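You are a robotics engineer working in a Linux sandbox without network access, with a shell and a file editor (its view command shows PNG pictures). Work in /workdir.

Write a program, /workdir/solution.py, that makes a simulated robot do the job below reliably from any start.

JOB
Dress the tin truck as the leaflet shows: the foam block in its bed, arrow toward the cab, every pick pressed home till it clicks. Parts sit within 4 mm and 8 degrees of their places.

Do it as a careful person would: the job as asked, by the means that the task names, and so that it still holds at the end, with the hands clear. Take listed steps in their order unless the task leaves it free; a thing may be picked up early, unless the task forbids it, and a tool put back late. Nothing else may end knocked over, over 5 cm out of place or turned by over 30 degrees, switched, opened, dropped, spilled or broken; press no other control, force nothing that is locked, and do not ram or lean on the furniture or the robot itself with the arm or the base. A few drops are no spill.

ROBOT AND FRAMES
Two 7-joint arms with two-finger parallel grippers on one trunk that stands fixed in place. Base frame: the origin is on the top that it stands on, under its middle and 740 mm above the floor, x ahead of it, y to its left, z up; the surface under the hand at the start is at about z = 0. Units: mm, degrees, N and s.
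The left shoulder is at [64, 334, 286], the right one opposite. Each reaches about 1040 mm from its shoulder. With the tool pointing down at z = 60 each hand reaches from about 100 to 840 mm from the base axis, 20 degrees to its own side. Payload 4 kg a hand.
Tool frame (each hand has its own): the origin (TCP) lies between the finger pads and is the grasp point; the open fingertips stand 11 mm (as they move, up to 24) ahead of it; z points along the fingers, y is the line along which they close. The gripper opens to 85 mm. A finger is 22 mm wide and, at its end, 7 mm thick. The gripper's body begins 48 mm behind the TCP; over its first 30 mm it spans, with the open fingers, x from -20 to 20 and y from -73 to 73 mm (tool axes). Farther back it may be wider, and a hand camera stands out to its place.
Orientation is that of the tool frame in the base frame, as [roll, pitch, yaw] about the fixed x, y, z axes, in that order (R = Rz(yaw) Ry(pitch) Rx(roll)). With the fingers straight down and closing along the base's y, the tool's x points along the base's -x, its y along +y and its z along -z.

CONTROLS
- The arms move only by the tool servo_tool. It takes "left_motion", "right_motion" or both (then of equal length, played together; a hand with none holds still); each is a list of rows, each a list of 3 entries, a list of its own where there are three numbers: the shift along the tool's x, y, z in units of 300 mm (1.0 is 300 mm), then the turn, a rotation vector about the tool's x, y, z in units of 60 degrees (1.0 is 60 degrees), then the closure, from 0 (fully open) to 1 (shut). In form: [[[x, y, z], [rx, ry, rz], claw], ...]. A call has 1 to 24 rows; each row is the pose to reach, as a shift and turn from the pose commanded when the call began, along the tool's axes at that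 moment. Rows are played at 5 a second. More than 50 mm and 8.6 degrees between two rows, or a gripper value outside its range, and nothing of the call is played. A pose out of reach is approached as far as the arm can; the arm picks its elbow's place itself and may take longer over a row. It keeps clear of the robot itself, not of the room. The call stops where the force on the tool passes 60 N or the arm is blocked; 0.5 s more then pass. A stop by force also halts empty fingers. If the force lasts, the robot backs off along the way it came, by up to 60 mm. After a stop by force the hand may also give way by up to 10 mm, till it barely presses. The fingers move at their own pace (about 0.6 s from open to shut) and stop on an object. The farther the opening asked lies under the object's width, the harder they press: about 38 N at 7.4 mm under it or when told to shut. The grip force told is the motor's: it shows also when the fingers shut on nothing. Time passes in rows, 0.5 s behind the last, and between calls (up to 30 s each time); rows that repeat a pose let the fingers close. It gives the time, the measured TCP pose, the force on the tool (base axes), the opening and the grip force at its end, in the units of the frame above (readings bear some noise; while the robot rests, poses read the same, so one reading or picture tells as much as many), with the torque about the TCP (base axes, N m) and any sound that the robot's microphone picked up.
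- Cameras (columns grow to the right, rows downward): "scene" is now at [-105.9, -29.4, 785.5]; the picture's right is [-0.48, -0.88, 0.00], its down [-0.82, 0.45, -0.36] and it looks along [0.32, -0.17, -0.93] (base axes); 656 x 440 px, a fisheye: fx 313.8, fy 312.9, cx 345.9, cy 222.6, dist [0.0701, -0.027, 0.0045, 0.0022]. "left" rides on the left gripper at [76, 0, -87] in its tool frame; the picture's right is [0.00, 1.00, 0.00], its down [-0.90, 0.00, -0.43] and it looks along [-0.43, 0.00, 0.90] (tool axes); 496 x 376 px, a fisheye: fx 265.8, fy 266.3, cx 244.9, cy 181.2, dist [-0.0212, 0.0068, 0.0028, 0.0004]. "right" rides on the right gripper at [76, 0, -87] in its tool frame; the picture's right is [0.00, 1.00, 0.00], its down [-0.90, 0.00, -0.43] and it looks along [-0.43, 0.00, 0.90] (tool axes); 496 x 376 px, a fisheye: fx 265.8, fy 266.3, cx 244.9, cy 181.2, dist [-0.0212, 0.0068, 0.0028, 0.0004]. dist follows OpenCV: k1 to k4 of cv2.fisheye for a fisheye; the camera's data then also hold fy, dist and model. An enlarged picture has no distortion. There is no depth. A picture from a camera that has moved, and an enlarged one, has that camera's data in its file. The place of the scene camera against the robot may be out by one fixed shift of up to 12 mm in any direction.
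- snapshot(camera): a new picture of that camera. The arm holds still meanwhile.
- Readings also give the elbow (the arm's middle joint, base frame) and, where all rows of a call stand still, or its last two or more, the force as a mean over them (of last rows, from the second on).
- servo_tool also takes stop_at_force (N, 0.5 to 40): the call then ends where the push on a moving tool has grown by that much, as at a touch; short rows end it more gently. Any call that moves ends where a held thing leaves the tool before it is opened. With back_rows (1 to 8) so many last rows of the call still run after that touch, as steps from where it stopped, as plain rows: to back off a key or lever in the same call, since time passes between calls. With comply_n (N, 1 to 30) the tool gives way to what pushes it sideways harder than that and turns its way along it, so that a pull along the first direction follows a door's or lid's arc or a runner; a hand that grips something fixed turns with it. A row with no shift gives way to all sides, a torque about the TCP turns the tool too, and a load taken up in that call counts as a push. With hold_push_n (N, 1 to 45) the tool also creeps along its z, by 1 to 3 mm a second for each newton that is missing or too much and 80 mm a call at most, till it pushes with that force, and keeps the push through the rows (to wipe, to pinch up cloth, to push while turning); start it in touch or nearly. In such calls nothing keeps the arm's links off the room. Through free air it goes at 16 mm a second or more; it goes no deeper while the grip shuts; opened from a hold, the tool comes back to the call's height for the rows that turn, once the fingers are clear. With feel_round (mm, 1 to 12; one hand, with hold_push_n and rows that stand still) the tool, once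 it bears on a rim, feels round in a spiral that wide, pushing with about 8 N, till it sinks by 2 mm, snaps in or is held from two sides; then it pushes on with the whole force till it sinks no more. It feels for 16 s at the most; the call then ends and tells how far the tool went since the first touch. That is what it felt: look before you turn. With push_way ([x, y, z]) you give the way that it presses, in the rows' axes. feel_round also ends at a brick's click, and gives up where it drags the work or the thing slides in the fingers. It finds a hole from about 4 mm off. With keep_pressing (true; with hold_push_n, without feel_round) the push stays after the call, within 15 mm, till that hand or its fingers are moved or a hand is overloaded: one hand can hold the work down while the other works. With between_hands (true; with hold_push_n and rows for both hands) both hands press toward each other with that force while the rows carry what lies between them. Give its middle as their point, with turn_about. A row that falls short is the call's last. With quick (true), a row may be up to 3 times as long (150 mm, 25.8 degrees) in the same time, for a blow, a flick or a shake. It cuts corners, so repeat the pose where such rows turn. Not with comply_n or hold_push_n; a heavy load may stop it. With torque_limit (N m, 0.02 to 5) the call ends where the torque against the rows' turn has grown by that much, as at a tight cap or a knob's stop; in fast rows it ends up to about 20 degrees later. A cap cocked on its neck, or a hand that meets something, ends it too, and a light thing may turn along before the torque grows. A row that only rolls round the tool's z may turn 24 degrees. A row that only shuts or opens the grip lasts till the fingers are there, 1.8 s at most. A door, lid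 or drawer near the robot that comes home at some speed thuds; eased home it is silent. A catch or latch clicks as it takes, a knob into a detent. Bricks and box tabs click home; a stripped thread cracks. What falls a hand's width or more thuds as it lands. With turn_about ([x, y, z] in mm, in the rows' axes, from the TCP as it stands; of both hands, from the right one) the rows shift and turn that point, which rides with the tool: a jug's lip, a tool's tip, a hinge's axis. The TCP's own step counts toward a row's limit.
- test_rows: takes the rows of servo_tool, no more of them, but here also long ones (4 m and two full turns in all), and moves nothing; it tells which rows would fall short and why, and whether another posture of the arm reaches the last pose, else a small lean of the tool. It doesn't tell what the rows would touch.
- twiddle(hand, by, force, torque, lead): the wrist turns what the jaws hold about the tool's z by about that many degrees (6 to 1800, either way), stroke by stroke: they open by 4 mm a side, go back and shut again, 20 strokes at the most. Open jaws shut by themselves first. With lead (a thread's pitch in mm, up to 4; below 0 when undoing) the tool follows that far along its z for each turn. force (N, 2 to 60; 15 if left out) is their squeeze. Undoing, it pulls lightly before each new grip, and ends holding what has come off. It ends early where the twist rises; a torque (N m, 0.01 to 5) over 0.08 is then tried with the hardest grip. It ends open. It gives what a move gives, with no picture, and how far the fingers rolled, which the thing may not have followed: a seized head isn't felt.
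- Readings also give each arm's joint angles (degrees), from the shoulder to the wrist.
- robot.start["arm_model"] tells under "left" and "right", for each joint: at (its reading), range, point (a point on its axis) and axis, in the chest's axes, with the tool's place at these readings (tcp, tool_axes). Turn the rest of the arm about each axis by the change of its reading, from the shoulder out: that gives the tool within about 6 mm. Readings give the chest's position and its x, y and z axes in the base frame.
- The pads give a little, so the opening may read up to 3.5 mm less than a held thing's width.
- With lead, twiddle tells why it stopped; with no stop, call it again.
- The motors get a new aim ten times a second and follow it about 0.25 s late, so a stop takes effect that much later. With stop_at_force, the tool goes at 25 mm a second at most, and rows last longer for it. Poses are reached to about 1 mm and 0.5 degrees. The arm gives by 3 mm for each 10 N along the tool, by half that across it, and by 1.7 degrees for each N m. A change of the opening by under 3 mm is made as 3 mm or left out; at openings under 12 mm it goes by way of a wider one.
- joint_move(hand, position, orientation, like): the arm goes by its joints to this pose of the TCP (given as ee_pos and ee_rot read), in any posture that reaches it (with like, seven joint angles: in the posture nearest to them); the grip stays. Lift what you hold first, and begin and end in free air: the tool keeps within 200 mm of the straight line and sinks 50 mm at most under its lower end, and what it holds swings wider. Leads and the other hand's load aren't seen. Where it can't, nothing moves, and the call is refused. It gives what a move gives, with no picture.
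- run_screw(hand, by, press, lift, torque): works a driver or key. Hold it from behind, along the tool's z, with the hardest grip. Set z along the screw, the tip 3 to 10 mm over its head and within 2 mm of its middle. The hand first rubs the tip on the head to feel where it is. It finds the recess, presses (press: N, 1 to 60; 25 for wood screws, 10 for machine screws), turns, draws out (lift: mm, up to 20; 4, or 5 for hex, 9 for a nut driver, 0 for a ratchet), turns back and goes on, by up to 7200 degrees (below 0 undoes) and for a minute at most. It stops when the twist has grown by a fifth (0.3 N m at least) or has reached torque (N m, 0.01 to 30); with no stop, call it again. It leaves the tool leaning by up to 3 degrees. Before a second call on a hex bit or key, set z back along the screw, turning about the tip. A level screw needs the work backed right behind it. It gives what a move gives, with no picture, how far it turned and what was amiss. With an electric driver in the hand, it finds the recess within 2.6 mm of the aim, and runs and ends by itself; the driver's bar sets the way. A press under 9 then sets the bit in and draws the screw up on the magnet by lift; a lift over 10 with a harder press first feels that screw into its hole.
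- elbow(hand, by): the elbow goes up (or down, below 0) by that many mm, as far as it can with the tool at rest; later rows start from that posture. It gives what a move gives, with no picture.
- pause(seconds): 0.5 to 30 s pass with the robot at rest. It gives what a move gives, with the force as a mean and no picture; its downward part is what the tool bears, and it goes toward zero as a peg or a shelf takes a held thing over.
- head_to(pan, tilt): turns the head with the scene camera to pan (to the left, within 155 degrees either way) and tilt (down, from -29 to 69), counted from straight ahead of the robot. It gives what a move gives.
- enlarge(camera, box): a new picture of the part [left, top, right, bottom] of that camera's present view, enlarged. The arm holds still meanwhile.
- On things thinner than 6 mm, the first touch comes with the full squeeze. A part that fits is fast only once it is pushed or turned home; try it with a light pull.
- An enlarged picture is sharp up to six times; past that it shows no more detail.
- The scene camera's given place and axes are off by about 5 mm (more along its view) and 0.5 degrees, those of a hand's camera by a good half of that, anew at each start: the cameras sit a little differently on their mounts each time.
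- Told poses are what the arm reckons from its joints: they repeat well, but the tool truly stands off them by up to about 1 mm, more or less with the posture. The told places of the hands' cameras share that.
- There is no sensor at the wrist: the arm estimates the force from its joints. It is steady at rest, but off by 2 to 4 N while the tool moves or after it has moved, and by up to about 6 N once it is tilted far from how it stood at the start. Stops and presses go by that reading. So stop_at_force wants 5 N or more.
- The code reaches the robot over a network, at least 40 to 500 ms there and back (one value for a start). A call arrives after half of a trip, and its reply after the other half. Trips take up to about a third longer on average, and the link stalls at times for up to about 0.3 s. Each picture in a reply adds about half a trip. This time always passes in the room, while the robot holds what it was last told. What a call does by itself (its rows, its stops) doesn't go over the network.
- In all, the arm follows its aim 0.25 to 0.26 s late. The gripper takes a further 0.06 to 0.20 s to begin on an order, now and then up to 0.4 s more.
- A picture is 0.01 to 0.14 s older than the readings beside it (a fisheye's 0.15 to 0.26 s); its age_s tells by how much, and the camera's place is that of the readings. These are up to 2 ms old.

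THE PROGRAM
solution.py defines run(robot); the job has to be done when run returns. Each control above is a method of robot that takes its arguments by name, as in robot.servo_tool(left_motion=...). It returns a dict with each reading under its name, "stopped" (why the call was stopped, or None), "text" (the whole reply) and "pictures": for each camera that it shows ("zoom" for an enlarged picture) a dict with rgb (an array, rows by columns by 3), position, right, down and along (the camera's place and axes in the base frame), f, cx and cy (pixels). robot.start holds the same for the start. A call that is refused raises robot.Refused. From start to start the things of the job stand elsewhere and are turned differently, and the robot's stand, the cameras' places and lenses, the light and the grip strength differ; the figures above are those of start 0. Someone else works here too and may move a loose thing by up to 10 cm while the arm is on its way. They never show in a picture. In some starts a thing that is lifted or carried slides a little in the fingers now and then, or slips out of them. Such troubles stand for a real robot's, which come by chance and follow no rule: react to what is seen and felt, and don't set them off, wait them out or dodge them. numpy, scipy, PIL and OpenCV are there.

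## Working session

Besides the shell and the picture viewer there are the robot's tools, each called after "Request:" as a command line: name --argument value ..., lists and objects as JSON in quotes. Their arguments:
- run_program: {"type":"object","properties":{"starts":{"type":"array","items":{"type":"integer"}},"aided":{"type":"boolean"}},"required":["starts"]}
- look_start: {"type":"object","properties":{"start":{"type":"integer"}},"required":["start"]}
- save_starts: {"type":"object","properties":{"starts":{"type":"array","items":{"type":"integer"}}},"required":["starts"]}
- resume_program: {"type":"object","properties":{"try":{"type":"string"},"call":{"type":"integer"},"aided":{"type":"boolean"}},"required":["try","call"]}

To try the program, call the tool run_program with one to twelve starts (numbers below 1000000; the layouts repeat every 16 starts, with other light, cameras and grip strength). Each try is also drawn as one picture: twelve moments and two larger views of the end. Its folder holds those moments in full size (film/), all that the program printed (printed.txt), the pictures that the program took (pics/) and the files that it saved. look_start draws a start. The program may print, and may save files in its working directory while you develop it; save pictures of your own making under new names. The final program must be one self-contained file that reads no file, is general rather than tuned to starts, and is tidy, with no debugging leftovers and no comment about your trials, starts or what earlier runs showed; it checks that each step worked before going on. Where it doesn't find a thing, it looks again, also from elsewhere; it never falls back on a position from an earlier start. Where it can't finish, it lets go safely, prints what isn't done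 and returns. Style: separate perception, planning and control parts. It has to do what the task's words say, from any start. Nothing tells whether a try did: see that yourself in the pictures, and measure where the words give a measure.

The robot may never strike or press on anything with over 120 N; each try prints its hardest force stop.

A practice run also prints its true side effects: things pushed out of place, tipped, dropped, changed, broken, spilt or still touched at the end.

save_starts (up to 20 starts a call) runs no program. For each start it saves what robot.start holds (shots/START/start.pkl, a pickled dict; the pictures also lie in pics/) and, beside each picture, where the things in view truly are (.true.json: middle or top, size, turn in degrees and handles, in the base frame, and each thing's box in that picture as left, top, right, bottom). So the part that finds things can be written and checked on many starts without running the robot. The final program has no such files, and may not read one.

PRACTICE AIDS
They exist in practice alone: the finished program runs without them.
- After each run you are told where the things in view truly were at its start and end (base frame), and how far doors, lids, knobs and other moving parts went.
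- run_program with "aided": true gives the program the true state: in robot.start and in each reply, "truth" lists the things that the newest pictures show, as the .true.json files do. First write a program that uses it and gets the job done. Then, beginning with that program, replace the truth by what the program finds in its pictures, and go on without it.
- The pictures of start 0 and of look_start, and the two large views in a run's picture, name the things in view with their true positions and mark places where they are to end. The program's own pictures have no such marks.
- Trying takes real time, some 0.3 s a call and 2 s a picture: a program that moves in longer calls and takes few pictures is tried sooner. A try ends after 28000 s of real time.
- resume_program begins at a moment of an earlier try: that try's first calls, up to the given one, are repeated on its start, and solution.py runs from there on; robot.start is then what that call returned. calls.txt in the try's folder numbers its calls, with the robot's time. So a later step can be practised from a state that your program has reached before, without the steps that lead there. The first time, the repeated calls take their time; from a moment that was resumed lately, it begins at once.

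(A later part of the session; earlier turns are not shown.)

```bash
cd /workdir && cat src/30_things.py src/40_picture.py
```

```text
# =============================================================================
# Models of the things. Boxes are rows (x0, x1, y0, y1, z0, z1) in the thing's own frame.
# =============================================================================

class Outline:
    """Samples of a thing's silhouette.

    Each sample is the outermost point of a padded ellipsoid, in a direction across the line of sight that
    is set by an edge `along` and a `bearing` from it; `outward`, if given, tells which side is outside.
    """

    def __init__(self, *groups):
        samples = [sample for group in groups for sample in group]
        for key in samples[0]:
            setattr(self, key, np.array([sample[key] for sample in samples]))

    def contour(self, frames, eye):
        """The samples' places and outward directions, in the base frame, as seen from `eye`."""
        sight = unit(self.centre - place(inverse(frames), eye)[..., None, :])
        side = unit(np.cross(self.along, sight))
        side *= np.where((side * self.outward).sum(-1, keepdims=True) < 0, -1, 1)
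        bearing = np.radians(self.bearing)[:, None]
        normal = side * np.cos(bearing) + np.cross(sight, side) * np.sin(bearing)
        points = self.centre + self.radii * unit(self.radii * normal) + self.pad[:, None] * normal
        return place(frames, points), normal @ np.swapaxes(frames[..., :3, :3], -1, -2)


def sample(part, colour, centre, slack, radii=(0, 0, 0), pad=0.0, along=Z, bearing=0.0, outward=(0, 0, 0)):
    return dict(part=part, colour=colour, centre=np.array(centre, float), slack=slack, radii=np.array(radii, float),
                pad=pad, along=along, bearing=float(bearing), outward=np.array(outward, float))


def stem_samples(colour, heights, radius=2.5):
    return [sample("stem", colour, z * Z, 0.25, pad=radius, bearing=bearing) for z in heights for bearing in (0, 180)]


def foot_samples(colour, length):
    """The pointed stem and the collar's underside."""
    return (stem_samples(colour, np.linspace(7.5 - length, -3, 7))
            + [sample("stem", colour, (2 - length) * Z, 0.6, pad=1.0, bearing=bearing) for bearing in (0, 180, 270)]
            + [sample("stem", colour, 0 * Z, 0.4, radii=(7, 7, 0.7), bearing=bearing) for bearing in (5, 175)])


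def head_samples(colour, height, radii, pad, slack):
    return [sample("head", colour, height * Z, slack, radii, pad, bearing=bearing) for bearing in range(0, 360, 15)]


def polygon_samples(colour, corners, normal, spacing, slack, radii=(0, 0, 0)):
    """The edges of a flat polygon whose corners run anticlockwise about `normal`."""
    corners, samples = np.array(corners, float), []
    for a, b in zip(corners, np.roll(corners, -1, 0)):
        count, along = max(1, round(np.linalg.norm(b - a) / spacing)), unit(b - a)
        samples += [sample("head", colour, a + (b - a) * (k + 0.5) / count, slack, radii, along=along,
                           outward=np.cross(along, normal)) for k in range(count)]
    return samples


def block_outline(colour, box):
    x0, x1, y0, y1, z0, z1 = box
    corners = [(x, y, (z0 + z1) / 2) for x, y in ((x0, y0), (x1, y0), (x1, y1), (x0, y1))]
    return Outline(polygon_samples(colour, corners, Z, 14, 1.0, (0, 0, (z1 - z0) / 2)))


@dataclass(eq=False)
class Kind:
    """A kind of pick. Its frame lies under the collar, z toward the head, x along a blade or board."""
    name: str
    colour: str
    foot: float           # length of the stem under the collar
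    head: float           # height of the head's middle
    top: float
    girth: float          # the head's thickness between the fingers
    span: float           # the head's width
    flat: bool
    outline: Outline
    balls: np.ndarray
    bare: list            # heights at which the bare stem can be pinched

    @property
    def tip(self):
        return -self.foot * Z


def foot_balls(length):
    return np.vstack([chain((2 - length) * Z, -3 * Z, 2.5, 6), [(0, 0, 4, 6.5)]])


def blossom(colour):
    outline = Outline(foot_samples("stem", 28), head_samples(colour, 22.5, (0, 0, 0), 19.0, 2.5))
    balls = np.vstack([foot_balls(28), [(0, 0, 19.5, 22.5)]])
    return Kind(colour + " blossom", colour, 28, 19.5, 42, 45, 45, False, outline, balls, [-16])


def pumpkin(colour, radius, bottom, top):
    middle, half = (bottom + top) / 2, (top - bottom) / 2
    core = radius - half + 3
    outline = Outline(foot_samples("stem", 24), head_samples(colour, middle, (core, core, 3), half - 3, 1.0))
    ring = (turn(Z, np.arange(0, 360, 45.0))[:, :3, 0] * (radius - half) + middle * Z)
    balls = np.vstack([foot_balls(24), np.column_stack([ring, np.full(8, half)]), chain(top * Z, (top + 11) * Z, 3, 3)])
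    return Kind(colour + " pumpkin", colour, 24, middle, top, 2 * radius, 2 * radius, False, outline, balls, [-14])


def leaf(colour, base):
    edge = [(3, 0), (11, 10), (16, 24), (15, 38), (10, 52), (3, 64)]
    corners = [(x, 0, base + z) for x, z in edge] + [(-x, 0, base + z) for x, z in edge[::-1]]
    paint = "stem" if colour == "green" else colour
    outline = Outline(foot_samples("stem", 28), stem_samples("stem", np.arange(13, base - 3, 6), 2.25),
                      polygon_samples(paint, corners, -Y, 6, 3.0))
    blade = [(x * side, 0, base + z, 2.5) for x, z in ((13, 10), (18, 22), (18, 34), (13, 47), (7, 58), (8, 28))
             for side in (-1, 1)]
    balls = np.vstack([foot_balls(28), chain(13 * Z, (base + 63) * Z, 2.5, (base + 50) // 7), blade])
    return Kind(colour + " leaf", paint, 28, base + 30, base + 65, 2, 36, True, outline, balls,
                [-16, *range(base - 18, 21, -12)])


def sign():
    corners = [(-33, 0, 68), (33, 0, 68), (33, 0, 94), (-33, 0, 94)]
    outline = Outline(foot_samples("wood", 24), stem_samples("wood", np.arange(12, 62, 7)),
                      polygon_samples("black", corners, -Y, 7, 0.8, (0, 2.5, 0)))
    balls = np.vstack([foot_balls(24), chain(12 * Z, 66 * Z, 2.5, 8), grid(range(-30, 31, 12), [0], [71, 81, 91], [3])])
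    return Kind("sign", "black", 24, 81, 94, 5, 36, True, outline, balls, [-14, 24, 36, 48])


ORANGE, PURPLE, YELLOW = blossom("orange"), blossom("purple"), blossom("yellow")
CREAM, PINK = pumpkin("cream", 25, 5, 39), pumpkin("pink", 28, 4, 44)
RED, GREEN, SIGN = leaf("red", 51), leaf("green", 93), sign()

# The leaflet's steps: which pick goes into which hole of the foam (x toward the cab, z from its foot).
LEAFLET = [(ORANGE, (31, -45, 85)), (ORANGE, (-21, 45, 85)), (PURPLE, (-21, -45, 85)), (PURPLE, (31, 45, 85)),
           (YELLOW, (-67, 0, 85)), (CREAM, (-13, 0, 112)), (PINK, (51, 0, 112)),
           (RED, (-65, -43, 85)), (RED, (-65, 43, 85)), (GREEN, (70, -45, 85)), (GREEN, (70, 45, 85)),
           (SIGN, (18, 12, 112))]
KINDS = list(dict.fromkeys(kind for kind, _ in LEAFLET))
HOLES = np.array([hole for _, hole in LEAFLET], float)
RING_RADIUS = 6.8

FOAM_BOXES = np.array([(-81, 81, -53.5, 53.5, 0, 85), (-39, 81, -19, 19, 85, 112.0)])
LONG_RACK = np.array([(-210, 210, -30, 30, 0, 34.0)])
SQUARE_RACK = np.array([(-100, 100, -62.5, 62.5, 0, 34.0)])
TRUCK_BOXES = np.array([
    (-217.5, -48, -62, 62, 40, 126), (-48, 66, -65, 65, 40, 214), (66, 206, -62, 62, 40, 150),
    (196, 217.5, -85, 85, 34, 60), (-85, 72, -92, 92, 34, 46),
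    (-206, -80, -93.5, 93.5, 36, 100), (70, 200, -93.5, 93.5, 36, 105),
    *((x - 26, x + 26, y - 13, y + 13, 0, 40) for x in (-142, 133) for y in (-78, 78))], float)
BED_FLOOR = np.array([-131.0, 0, 46])
BED_RIM = dict(rear=-216.0, front=-55.0, side=60.5, height=124.0)
EASEL_BOXES = np.array([(-200, -12 * step, -212, 212, 0, 27 * (step + 1)) for step in range(10)], float)
# =============================================================================
# Perception: pictures
# =============================================================================

# Each colour is a stretch in the plane (log red/green, log green/blue), counted from the table's grey.
PALETTE = {
    "grey": [(-0.08, -0.1), (0.0, 0.02)], "tin": [(0.0, 0.07), (0.02, 0.1)], "cream": [(0.02, 0.16), (0.06, 0.26)],
    "wood": [(0.14, 0.27), (0.23, 0.43)], "orange": [(0.31, 0.45), (0.6, 0.85)], "yellow": [(0.1, 0.72), (0.25, 1.6)],
    "red": [(0.42, 0.27), (1.1, 0.36)], "pink": [(0.42, -0.01), (0.7, -0.04)], "purple": [(0.2, -0.26), (0.55, -0.7)],
    "stem": [(-0.07, 0.31), (-0.13, 0.6)], "foam": [(-0.16, 0.27), (-0.18, 0.36)]}
CHROMA_LOW, CHROMA_STEP, CHROMA_CELLS = -0.9, 0.0125, 208


@functools.lru_cache(maxsize=None)
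def colour_table():
    """For each colour, how surely each cell of the chroma plane belongs to it."""
    cells = grid(*[CHROMA_LOW + CHROMA_STEP * (np.arange(CHROMA_CELLS) + 0.5)] * 2)
    distances = []
    for a, b in map(np.array, PALETTE.values()):
        share = np.clip((cells - a) @ (b - a) / np.sum((b - a) ** 2), 0, 1)
        distances.append(np.linalg.norm(cells - a - share[:, None] * (b - a), axis=1))
    likelihood = np.exp((np.min(distances, 0) - distances) / 0.025)
    return dict(zip(PALETTE, (likelihood / likelihood.sum(0)).astype(np.float32)))


@dataclass(eq=False)
class Camera:
    name: str
    mount: np.ndarray = field(default_factory=lambda: np.eye(4))      # its true place, from its told one
    grey: np.ndarray = field(default_factory=lambda: np.zeros(2))     # the chroma that it gives the table


class Picture:
    """A picture with its camera's place and lens, and the pose of the tool that carries the camera."""

    def __init__(self, data, camera, tool):
        self.rgb, self.camera, self.tool, self.maps = np.asarray(data["rgb"]), camera, tool, {}
        axes = Rotation.from_matrix(np.array([data["right"], data["down"], data["along"]], float).T).as_matrix()
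        self.told = pose(axes, data["position"])
        self.focal = np.array([data["f"], data.get("fy", data["f"])], float)
        self.middle = np.array([data["cx"], data["cy"]], float)
        self.lens = np.array(data["dist"]) if data.get("model") == "fisheye" else None
        self.size = np.array(self.rgb.shape[1::-1])

    @property
    def frame(self):
        return self.told @ self.camera.mount

    @property
    def eye(self):
        return self.frame[:3, 3]

    def _lens_factor(self, angle):
        return np.polyval(np.append(self.lens[::-1], 1), angle * angle)

    def project(self, points, frame=None):
        frame = self.frame if frame is None else frame
        local = (points - frame[:3, 3]) @ frame[:3, :3]
        if self.lens is None:
            scale = 1 / np.maximum(local[..., 2], 1e-3)
        else:
            off = np.maximum(np.hypot(local[..., 0], local[..., 1]), 1e-6)
            angle = np.arctan2(off, local[..., 2])
            scale = angle * self._lens_factor(angle) / off
        return local[..., :2] * scale[..., None] * self.focal + self.middle

    def rays(self, pixels):
        flat = (np.asarray(pixels, float) - self.middle) / self.focal
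        if self.lens is None:
            depth = np.ones(flat.shape[:-1])
        else:
            angle = off = np.maximum(np.linalg.norm(flat, axis=-1), 1e-6)
            for _ in range(6):
                angle = off / self._lens_factor(angle)
            depth = off / np.tan(angle)
        return unit(np.concatenate([flat, depth[..., None]], -1)) @ self.frame[:3, :3].T

    def on_level(self, pixels, height):
        """Where the pixels' rays meet a level plane."""
        rays = self.rays(pixels)
        return self.eye + rays * ((height - self.eye[2]) / np.minimum(rays[..., 2:], -1e-3))

    def holds(self, pixels, border=0):
        return ((pixels >= border) & (pixels <= self.size - 1 - border)).all(-1)

    def pixels_per_mm(self, point):
        return self.focal[0] / np.linalg.norm(point - self.eye)

    def sees(self, point, border=0):
        """Whether a point lies in the picture, above the part that the fingers hide."""
        pixel = self.project(point)
        return self.holds(pixel, border) & ((self.lens is None) | (pixel[..., 1] < FINGER_ROW))

    def logs(self):
        return np.log(cv2.GaussianBlur(self.rgb.astype(np.float32), (0, 0), 0.7) + 6)

    def chroma(self):
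        return -np.diff(self.logs(), axis=-1)

    def map(self, colour, blur=0.0):
        """How surely each pixel has the colour; "light" is the log brightness against the table's."""
        blur = round(blur)
        if "cells" not in self.maps:
            cells = np.clip((self.chroma() - self.camera.grey - CHROMA_LOW) / CHROMA_STEP, 0, CHROMA_CELLS - 1)
            self.maps["cells"] = (cells.astype(int) @ (CHROMA_CELLS, 1)).astype(np.uint16)
        if (colour, blur) not in self.maps:
            if blur:
                values = cv2.GaussianBlur(self.map(colour), (0, 0), blur)
            elif colour == "light":
                light = self.logs().mean(-1)
                table = light[self.map("grey") > 0.5]
                values = light - np.percentile(table if table.size > light.size / 8 else light, 60)
            elif colour == "black":
                plain = self.map("grey") + self.map("tin") + self.map("cream")
                values = plain * np.clip((-0.55 - self.map("light")) / 0.3, 0, 1)
            elif colour == "white":
                values = (self.map("tin") + self.map("cream") / 2) * np.clip((self.map("light") + 0.4) / 0.4, 0, 1)
            else:
                values = colour_table()[colour][self.maps["cells"]]
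            self.maps[colour, blur] = values.astype(np.float32)
        return self.maps[colour, blur]

    def forget(self):
        self.maps.clear()

    def read(self, colours, points, blur=0.0):
        """Map values at points (..., sample, k, 3) with one colour for each sample; nan outside the picture."""
        pixels, values = self.project(points), np.empty(points.shape[:-1], np.float32)
        for colour in set(colours):
            some = np.asarray(colours) == colour
            values[..., some, :] = look_up(self.map(colour, blur), pixels[..., some, :, :])
        return values


def look_up(image, pixels):
    flat = np.clip(pixels.reshape(-1, 2), -9, 9999).astype(np.float32)
    padded = np.resize(flat, (-(-len(flat) // 512), 512, 2))
    values = cv2.remap(image, padded, None, cv2.INTER_LINEAR, borderValue=np.nan)
    return values.ravel()[:len(flat)].reshape(pixels.shape[:-1])


def table_grey(pictures):
    """The commonest chroma on the table."""
    found = []
    for picture in pictures:
        pixels = grid(*(range(0, size, 6) for size in picture.size))
        x, y, _ = picture.on_level(pixels, 0).T
        inside = pixels[(x > 80) & (x < 520) & (y > -850) & (y < 350)].astype(int)
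        found.append(cv2.blur(picture.chroma(), (5, 5))[inside[:, 1], inside[:, 0]])
    counts, *edges = np.histogram2d(*np.vstack(found).T, bins=[np.arange(-0.4, 0.5, 0.01)] * 2)
    peak = np.unravel_index(cv2.GaussianBlur(counts, (0, 0), 1.5).argmax(), counts.shape)
    return np.array([edge[index] + 0.005 for edge, index in zip(edges, peak)])
```

```bash
cd /workdir && cat src/42_large.py src/44_picks.py
```

```text
# =============================================================================
# Perception: the truck, the racks, the easel and the foam
# =============================================================================

MAP_CELL, MAP_X, MAP_Y = 5.0, np.arange(-200, 750, 5.0), np.arange(-1050, 450, 5.0)


def plan_view(pictures, colour, height):
    """A colour's map on a level plane, as a mean of the steepest views."""
    points = grid(MAP_X, MAP_Y, [height])
    total, weight = np.zeros(len(points)), np.full(len(points), 1e-4)
    for picture in pictures:
        share = picture.sees(points, 2) * unit(picture.eye - points)[:, 2] ** 12
        total += share * np.nan_to_num(look_up(picture.map(colour, 1), picture.project(points)))
        weight += share
    return (total / weight).reshape(len(MAP_X), len(MAP_Y)).astype(np.float32)


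def best_rectangle(plan, length, width):
    """Where a filled rectangle stands out best from its surroundings, and how well."""
    reach = int(np.hypot(length, width) / 2 / MAP_CELL) + 5
    cells = grid(*[np.arange(-reach, reach + 1) * MAP_CELL] * 2, [0])
    best = (-1.0, None)
    for yaw in range(0, 180, 4):
        over = (np.abs(place(turn(Z, -yaw), cells))[:, :2] - (length / 2, width / 2)).max(1)
        inside, round_it = over < 0, (over > 3) & (over < 20)
        kernel = (inside / inside.sum() - round_it / round_it.sum()).reshape(2 * reach + 1, -1)
        match = cv2.filter2D(plan, -1, kernel.astype(np.float32), borderType=cv2.BORDER_CONSTANT)
        i, j = np.unravel_index(match.argmax(), match.shape)
        best = max(best, (float(match[i, j]), upright(MAP_X[i], MAP_Y[j], yaw)), key=lambda item: item[0])
    return best


def settle(score, frame, reach, swing, rounds=4):
    """Shift and turn an upright frame to where `score` is highest."""
    steps = grid(*[np.linspace(-1, 1, 7)] * 3)
    for _ in range(rounds):
        frames = frame @ upright(*(steps * (reach, reach, swing)).T)
        scores = score(frames)
        frame, reach, swing = frames[scores.argmax()], reach * 0.45, swing * 0.45
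    return frame, float(scores.max())


def edge_values(outline, frames, picture, inset):
    """The colours' values just inside and just outside an outline."""
    points, normals = outline.contour(frames, picture.eye)
    inset = np.broadcast_to(inset, outline.slack.shape)[:, None]
    pairs = points[..., None, :] + normals[..., None, :] * (inset * (-1, 1))[..., None]
    blur = 0.6 * inset.min() * picture.pixels_per_mm(points.reshape(-1, 3).mean(0))
    return np.moveaxis(picture.read(outline.colour, pairs, blur), -1, 0)


def outline_score(outline, pictures, inset):
    def score(frames):
        contrasts = np.concatenate([np.subtract(*edge_values(outline, frames, picture, inset))
                                    for picture in pictures], -1)
        return np.nansum(contrasts, -1) / max(20, np.isfinite(contrasts).sum(-1).mean())
    return score


def find_rack(pictures, box):
    match, frame = best_rectangle(plan_view(pictures, "wood", box[5]), 2 * box[1], 2 * box[3])
    if match < 0.5:
        return None
    close = [picture for picture in pictures if picture.lens is None]
    return settle(outline_score(block_outline("wood", box), close, 3.0), frame, 9, 4)[0]


def rim_score(pictures, width):
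    """How much brighter the bed's rim is than what lies to either side of it."""
    rear, front, side, height = BED_RIM.values()
    runs = [np.linspace(a, b, 24) for a, b in (((rear + 6, -side, height), (front, -side, height)),
                                               ((rear + 6, side, height), (front, side, height)),
                                               ((rear, 6 - side, height), (rear, side - 6, height)))]
    points = np.vstack([run[:, None] + width * np.outer((0, -1, 1), across) for run, across in zip(runs, (Y, Y, X))])

    def score(frames):
        total, count = 0.0, 0.0
        for picture in pictures:
            places = place(frames, points.reshape(-1, 3)).reshape(len(frames), 3, -1, 3, 3)
            blur = 0.3 * width * picture.pixels_per_mm(places[0, 0, 0, 0])
            light = look_up(picture.map("light", blur), picture.project(places))
            ridge = np.minimum(light[..., :1] - light[..., 1:], 0.25)
            ridge = 0.75 * ridge.min(-1) + 0.25 * ridge.max(-1)
            total, count = total + np.nansum(ridge, (1, 2)), count + np.isfinite(ridge).sum((1, 2))
        return total / np.maximum(count, 72)
    return score


def find_table(pictures):
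    """The table's edges (near x, far x, right y, left y)."""
    plan = plan_view(pictures, "grey", 0) - 0.3
    ahead, across = plan[:, (MAP_Y > -850) & (MAP_Y < 300)].mean(1), plan[(MAP_X > 150) & (MAP_X < 500)].mean(0)
    ahead, across = np.cumsum(ahead), np.cumsum(across)
    return np.array([-90, MAP_X[ahead.argmax()], MAP_Y[across.argmin()], MAP_Y[across.argmax()]]) + MAP_CELL / 2


def over_table(table, x, y, margin=0.0):
    return (x > table[0] + margin) & (x < table[1] - margin) & (y > table[2] + margin) & (y < table[3] - margin)


def find_truck(pictures, table):
    """The truck's frame: on the table under its middle, x toward the cab."""
    plan = plan_view(pictures, "white", 90) * (over_table(table, MAP_X[:, None], MAP_Y, 50) & (MAP_X[:, None] > 60))
    match, frame = best_rectangle(plan, 425, 175)
    if match < 0.25:
        return None
    close = [picture for picture in pictures if picture.lens is None]
    tries = [settle(rim_score(close, 5.0), frame @ upright(x, y, flip), 9, 4, 2)
             for flip in (0, 180) for x in (-16, 0, 16) for y in (-14, 0, 14)]
    return settle(rim_score(close, 3.5), max(tries, key=lambda item: item[1])[0], 3, 1.5, 3)[0]


def find_easel(pictures):
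    """The frame of the leaflet's easel: at the middle of its foot, x toward its reader."""
    along, up = np.linspace(-200, 200, 30), np.array([-0.44, 0, 0.9])
    edges = [(y * Y, up) for y in along] + [(side * Y * 210 + up * h, -side * Y)
                                            for side in (-1, 1) for h in np.linspace(10, 200, 12)]

    def scorer(inset):
        points = np.array([(point + inset * inward, point - inset * inward) for point, inward in edges])

        def score(frames):
            total = 0.0
            for picture in pictures:
                places = place(frames, points.reshape(-1, 3)).reshape(len(frames), -1, 2, 3)
                paper = picture.map("light", inset / 6) - 0.8 * picture.map("grey", inset / 6)
                light = look_up(paper, picture.project(places))
                step = np.clip(light[..., 0] - light[..., 1], -0.5, 0.5) * picture.sees(places[..., 0, :])
                total = total + np.nansum(step, -1)
            return total / len(edges) / len(pictures)
        return score

    pictures = [picture for picture in pictures if picture.lens is not None and picture.eye[1] < -250
                and picture.eye[0] < 350]
    frames = upright(*grid(np.arange(-20, 230, 12), np.arange(-760, -520, 16), range(-12, 13, 4)).T)
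    frame, match = settle(scorer(5.0), frames[scorer(12.0)(frames).argmax()], 14, 4)
    return frame if match > 0.06 else None


def find_foam(pictures):
    """A first idea of the foam's frame; its ends may be swapped."""
    plan = plan_view(pictures, "foam", 70) + plan_view(pictures, "stem", 70)
    match, frame = best_rectangle(plan, 162, 107)
    return frame if match > 0.45 else None


def find_ring(picture, centre, frame, reach):
    """The pixel at the middle of a hole's ring that lies within `reach` of `centre`, or None."""
    scale = 4.0 if reach < 6 else 2.5
    half = int((reach + 9) * scale)
    offsets = grid(*[(np.arange(2 * half + 1) - half) / scale] * 2)[:, ::-1].reshape(2 * half + 1, -1, 2)
    plane = frame[:3, :2].T
    if not picture.sees(centre, 8):
        return None
    patch = cv2.remap(picture.rgb, picture.project(centre + offsets @ plane).astype(np.float32), None,
                      cv2.INTER_CUBIC, borderMode=cv2.BORDER_REPLICATE).astype(np.float32)
    logs, radius = np.log(patch + 8), np.linalg.norm(offsets, axis=-1)
    trim = slice(half - int(8.5 * scale), half + int(8.5 * scale) + 1)

    def mean_over(inner, outer, image=logs):
        band = np.clip((radius - inner) * scale + 0.5, 0, 1) * np.clip((outer - radius) * scale + 0.5, 0, 1)
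        return cv2.filter2D(image, -1, (band[trim, trim] / band.sum()).astype(np.float32))

    ring = mean_over(3.8, 6.2)
    unevenness = np.sqrt(np.maximum(mean_over(3.8, 6.2, logs * logs) - ring ** 2, 0).sum(-1))
    match = (np.linalg.norm(ring - mean_over(7.2, 8.4), axis=-1) + 0.35 * (ring - mean_over(-1, 2.6)).sum(-1)
             - 2 * unevenness - 9 * (radius > reach))
    if match.max() < 0.35:
        return None
    middle = offsets.reshape(-1, 2)[match.argmax()]
    spokes, radii = turn(Z, np.arange(0, 360, 7.5))[:, :2, 0], np.arange(4.7, 8.8, 0.125)
    circle = np.column_stack([spokes, np.ones(len(spokes))])
    for _ in range(2):
        places = (middle + spokes[:, None] * radii[:, None]) * scale + half
        profile = cv2.remap(patch, places.astype(np.float32), None, cv2.INTER_LINEAR)
        change = np.median(profile[:, -6:].mean(1) - profile[:, :6].mean(1), axis=0)
        slope = np.maximum(np.diff(profile, axis=1) @ change, 0) ** 3
        edge, weight = slope @ (radii[1:] + radii[:-1]) / 2 / (slope.sum(1) + 1e-9), np.ones(len(spokes))
        for _ in range(5):
            fit = np.linalg.lstsq(circle * weight[:, None], edge * weight, rcond=None)[0]
            weight = 1 / (1 + ((edge - circle @ fit) / 0.25) ** 2)
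        middle = middle + fit[:2]
    if abs(fit[2] - RING_RADIUS) > 0.7 or np.median(np.abs(edge - circle @ fit)) > 0.2:
        return None
    return picture.project(centre + middle @ plane)


def find_rings(picture, foam, reach, holes=range(len(HOLES))):
    """The rings that are in view near their expected places, as {hole: pixel}."""
    pixels = {hole: find_ring(picture, place(foam, HOLES[hole]), foam, reach) for hole in holes}
    return {hole: pixel for hole, pixel in pixels.items() if pixel is not None}


def ring_misses(picture, rings, foam, frame=None):
    """In millimetres, how far the rings seen are from where the foam's frame puts them."""
    holes = place(foam, HOLES[list(rings)])
    miss = picture.project(holes, frame) - np.array(list(rings.values()))
    return miss.ravel() / picture.pixels_per_mm(holes[0])


def fit_foam(sightings, guess, slack=(20, 20, 20, 10, 10, 10)):
    """The foam's frame from (picture, rings) pairs, and the typical miss."""
    def misses(step):
        return np.concatenate([ring_misses(picture, rings, guess @ nudge(step)) for picture, rings in sightings])

    step = least_squares(lambda step: np.append(misses(step) / 0.2, step / slack), np.zeros(6), loss="soft_l1").x
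    return guess @ nudge(step), float(np.median(np.abs(misses(step))))


def locate_foam(picture, guess):
    """The foam's frame by its rings, from a rough guess whose ends may be swapped; None if they aren't there."""
    guess = max((guess, guess @ turn(Z, 180)), key=lambda frame: len(find_rings(picture, frame, 11)))
    for reach in (11, 4):
        rings = find_rings(picture, guess, reach)
        if len(rings) < 6:
            return None
        guess, miss = fit_foam([(picture, rings)], guess, (20, 20, 5, 1.5, 1.5, 10))
    return (guess, rings) if miss < 0.4 else None


def calibrate(sightings, foam):
    """Correct the mount of the camera that saw the resting foam from several sides.

    Gives the foam's frame and the typical miss.
    """
    def misses(steps):
        return np.concatenate([ring_misses(picture, rings, foam @ nudge(steps[:6]), picture.told @ nudge(steps[6:]))
                               for picture, rings in sightings])

    slack = np.array([50, 50, 50, 3, 3, 20, 3, 3, 4, 0.4, 0.4, 0.4])
    steps = least_squares(lambda steps: np.append(misses(steps) / 1.5, steps / slack), np.zeros(12)).x
    sightings[0][0].camera.mount = nudge(steps[6:])
    return foam @ nudge(steps[:6]), float(np.sqrt(np.mean(misses(steps) ** 2)))
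# =============================================================================
# Perception: the picks
# =============================================================================

@dataclass(eq=False)
class Pick:
    kind: Kind
    frame: np.ndarray
    score: float = 0.0

    @property
    def head(self):
        return place(self.frame, self.kind.head * Z)

    @property
    def middle(self):
        return place(self.frame, (self.kind.top - self.kind.foot) / 2 * Z)

    @property
    def balls(self):
        return place_balls(self.frame, self.kind.balls)


def evidence(kind, frames, picture, inset=1.5):
    """How well the stem, the head's colour and the head's rim show where a pick would be; nan if out of view."""
    stem = kind.outline.part == "stem"
    inside, outside = edge_values(kind.outline, frames, picture, np.where(stem, inset, 2.5 if kind is SIGN else 5.0))
    seen = np.isfinite(inside - outside)
    contrast, inside = np.where(seen, inside - outside, 0), np.where(seen, inside, 0)
    parts = np.stack([contrast[..., stem].mean(-1), inside[..., ~stem].mean(-1), contrast[..., ~stem].mean(-1)], -1)
    return parts, seen.mean(-1)


def pick_score(kind, frames, pictures, inset=1.5):
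    parts, seen = map(np.array, zip(*(evidence(kind, frames, picture, inset) for picture in pictures)))
    return (parts @ (0.5, 0.2, 0.3)).sum(0) / np.maximum(seen.sum(0), 1.0)


def edge_offsets(outline, frame, picture, reach):
    """For each sample: its place, its outward direction, how far out the edge is seen, and how clearly."""
    points, normals = outline.contour(frame, picture.eye)
    steps = np.linspace(-1, 1, 29) * (reach + 1.5 + 1.5 * outline.slack[:, None])
    values = picture.read(outline.colour, points[:, None] + normals[:, None] * steps[..., None])
    seen = np.isfinite(values).all(1) & picture.sees(points)
    values, rows = np.nan_to_num(values), np.arange(len(points))
    total = np.cumsum(values - 0.5, 1)
    run = total - np.minimum(np.minimum.accumulate(total, 1), 0)
    last = run.argmax(1)
    after = np.minimum(last + 1, 28)
    spacing = steps[:, 1] - steps[:, 0]
    share = (values[rows, last] - 0.5) / np.maximum(values[rows, last] - values[rows, after], 1e-3)
    clear = np.clip(run[rows, last] * spacing / 0.8, 0, 1) * (last < 27) * seen
    return points, normals, steps[rows, last] + np.clip(share, 0, 1) * spacing, clear


def fit_pick(kind, guess, pictures, drift, handle=None, slack=(15, 15, 15, 20, 20, 30), reaches=(7, 5, 3, 2, 1.5, 1)):
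    """Fit a pick's frame to the edges in the pictures.

    `drift` is how far each camera may be off. `slack` is how far the guess may be off, along and about the axes
    of `handle`. Gives the frame and the covariance of that motion.
    """
    handle = guess @ shift(kind.head * Z) if handle is None else handle
    prior = 1 / np.concatenate([slack, np.repeat(np.broadcast_to(drift, len(pictures)), 3)]) ** 2
    steps = np.zeros(len(prior))

    def moved():
        return handle @ nudge(steps[:6]) @ inverse(handle) @ guess

    for reach in reaches:
        slopes, offsets, weights = [], [], []
        for index, picture in enumerate(pictures):
            own = slice(6 + 3 * index, 9 + 3 * index)
            points, normals, offset, clear = edge_offsets(kind.outline, shift(steps[own]) @ moved(), picture, reach)
            lever = points - place(handle, steps[:3])
            slope = np.zeros((len(points), len(steps)))
            slope[:, :3], slope[:, own] = normals @ handle[:3, :3], normals
            slope[:, 3:6] = np.radians(np.cross(lever, normals) @ handle[:3, :3])
            noise = np.hypot(kind.outline.slack, 0.4 / picture.pixels_per_mm(points[0]))
            slopes, offsets, weights = slopes + [slope], offsets + [offset], weights + [(clear, noise)]
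        slopes, offsets, (clear, noise) = np.vstack(slopes), np.concatenate(offsets), np.hstack(weights)
        change = np.zeros(len(steps))
        for tolerance in (reach, reach / 2, reach / 4, reach / 4):
            weight = clear / noise ** 2 / (1 + (offsets - slopes @ change) ** 2 / (noise ** 2 + tolerance ** 2)) ** 2
            information = (slopes.T * weight) @ slopes + np.diag(prior)
            change = np.linalg.solve(information, slopes.T @ (weight * offsets) - prior * steps)
        steps += change
    return moved(), np.linalg.inv(information)[:6, :6], steps[6:].reshape(-1, 3)


@functools.lru_cache(maxsize=None)
def attitudes(count, rolls):
    """Turns whose z axes are spread evenly over all directions; x is level at the first roll."""
    height, heading = 1 - (2 * np.arange(count) + 1) / count, np.arange(count) * 137.508
    frames = turn(Z, heading) @ turn(X, np.degrees(np.arccos(height)))
    return (frames[:, None] @ turn(Z, np.arange(rolls) * 180 / rolls)).reshape(-1, 4, 4)


def pick_at(kind, anchor, height, pictures, drift):
    """The likeliest pick of a kind whose axis, at `height`, passes through `anchor`."""
    frames = shift(anchor) @ attitudes(*((1500, 3) if kind.flat else (500, 1))) @ shift(-height * Z)
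    frames = frames[(place(frames, kind.tip)[:, 2] > -12) & (place(frames, kind.top * Z)[:, 2] > -12)]
    if not len(frames):
        return Pick(kind, shift(anchor))
    scores = pick_score(kind, frames, pictures, 2.8) + 0.03 * frames[:, 2, 2] * (not kind.flat)
    found = []
    for _ in range(3):
        guess = frames[scores.argmax()]
        scores[angle_between(frames[:, :3, 2], guess[:3, 2]) < 12] = -1
        frame, _, shifts = fit_pick(kind, guess, pictures, drift)
        views = [evidence(kind, shift(offset) @ frame, picture) for offset, picture in zip(shifts, pictures)]
        parts, seen = map(np.array, zip(*views))
        score = (parts @ (0.5, 0.2, 0.3)).sum() / max(seen.sum(), 1.0)
        found.append(Pick(kind, frame, score))
    return max(found, key=lambda pick: pick.score + 0.03 * pick.frame[2, 2] * (not kind.flat))


def peaks(picture, colour, radius, distance, least):
    """Pixels at which a patch of a colour, about `radius` across, stands out, and by how much."""
    size = radius * picture.focal[0] / distance
    shrink = max(1, int(size / 4))
    small = cv2.resize(picture.map(colour), None, fx=1 / shrink, fy=1 / shrink, interpolation=cv2.INTER_AREA)
    response = 2 * (cv2.GaussianBlur(small, (0, 0), 0.55 * size / shrink) - cv2.GaussianBlur(small, (0, 0), 1.3 * size / shrink))
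    rows, columns = np.nonzero((response >= cv2.dilate(response, np.ones((7, 7)))) & (response > least))
    return (np.column_stack([columns, rows]) + 0.5) * shrink - 0.5, response[rows, columns]


def anchors(colour, radius, rest, pictures, plausible):
    """Points at which the pictures agree on a patch of a colour, the best first."""
    heights, found = np.arange(4, 230, 4.0), []
    for picture in pictures:
        distance = (picture.eye[2] - rest) / max(0.4, -picture.rays(picture.size / (2, 2 if picture.lens is None else 3.4))[2])
        for pixel, response in zip(*peaks(picture, colour, radius, distance, 0.2)):
            points = picture.on_level(np.tile(pixel, (len(heights), 1)), heights[:, None])
            total, count = np.zeros(len(heights)), np.full(len(heights), 0.3)
            for other in pictures:
                share = other.sees(points, 3) * unit(other.eye - points)[:, 2] ** 4
                if share.any():
                    blur = 0.3 * radius * other.focal[0] / (other.eye[2] - rest)
                    total += share * np.nan_to_num(look_up(other.map(colour, blur), other.project(points)))
                    count += share
            agreement = total / count + 0.1 * np.exp(-((heights - rest) / 15) ** 2)
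            best = agreement.argmax()
            if picture.sees(points[best]) and unit(picture.eye - points[best])[2] > 0.3:
                found.append((agreement[best] * np.sqrt(response) * (1 if picture.lens is None else 0.8), points[best]))
    points = []
    for _, point in sorted(found, key=lambda item: -item[0]):
        if plausible(point) and all(np.linalg.norm(point - other) > 22 for other in points):
            points.append(point)
    return points


def clearest(pictures, point, count):
    """The pictures that show a point best."""
    seeing = [picture for picture in pictures if picture.sees(point, 5)]
    return sorted(seeing, key=lambda picture: -picture.pixels_per_mm(point) * unit(picture.eye - point)[2] ** 2)[:count]


def find_picks(kind, count, pictures, plausible, drift):
    """Up to `count` picks of a kind; `plausible` rules out places that are taken by something else."""
    found = []
    rest = 5 if kind.flat else kind.girth / 2
    searches = [(kind.colour, 13 if kind.flat else 0.45 * kind.girth, rest, kind.head), ("stem", 6, rest + 2, 3)]
    for colour, radius, rest, height in searches[:1 if kind is SIGN else 2]:
        for anchor in anchors(colour, radius, rest, pictures, plausible)[:count + 4]:
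            if any(ball_room(pick.balls, np.array([[*anchor, 0]])) < 8 for pick in found if pick.score > SURE):
                continue
            pick = pick_at(kind, anchor, height, clearest(pictures, anchor, 4), drift)
            found = [other for other in found if np.linalg.norm(other.head - pick.head) > 25 or other.score > pick.score]
            if pick.score > LIKELY and plausible(pick.head) and all(np.linalg.norm(other.head - pick.head) > 25 for other in found):
                found.append(pick)
            if sum(pick.score > SURE for pick in found) >= count:
                return sorted(found, key=lambda pick: -pick.score)[:count]
    return sorted(found, key=lambda pick: -pick.score)[:count]


SURE, LIKELY = 0.5, 0.25
```

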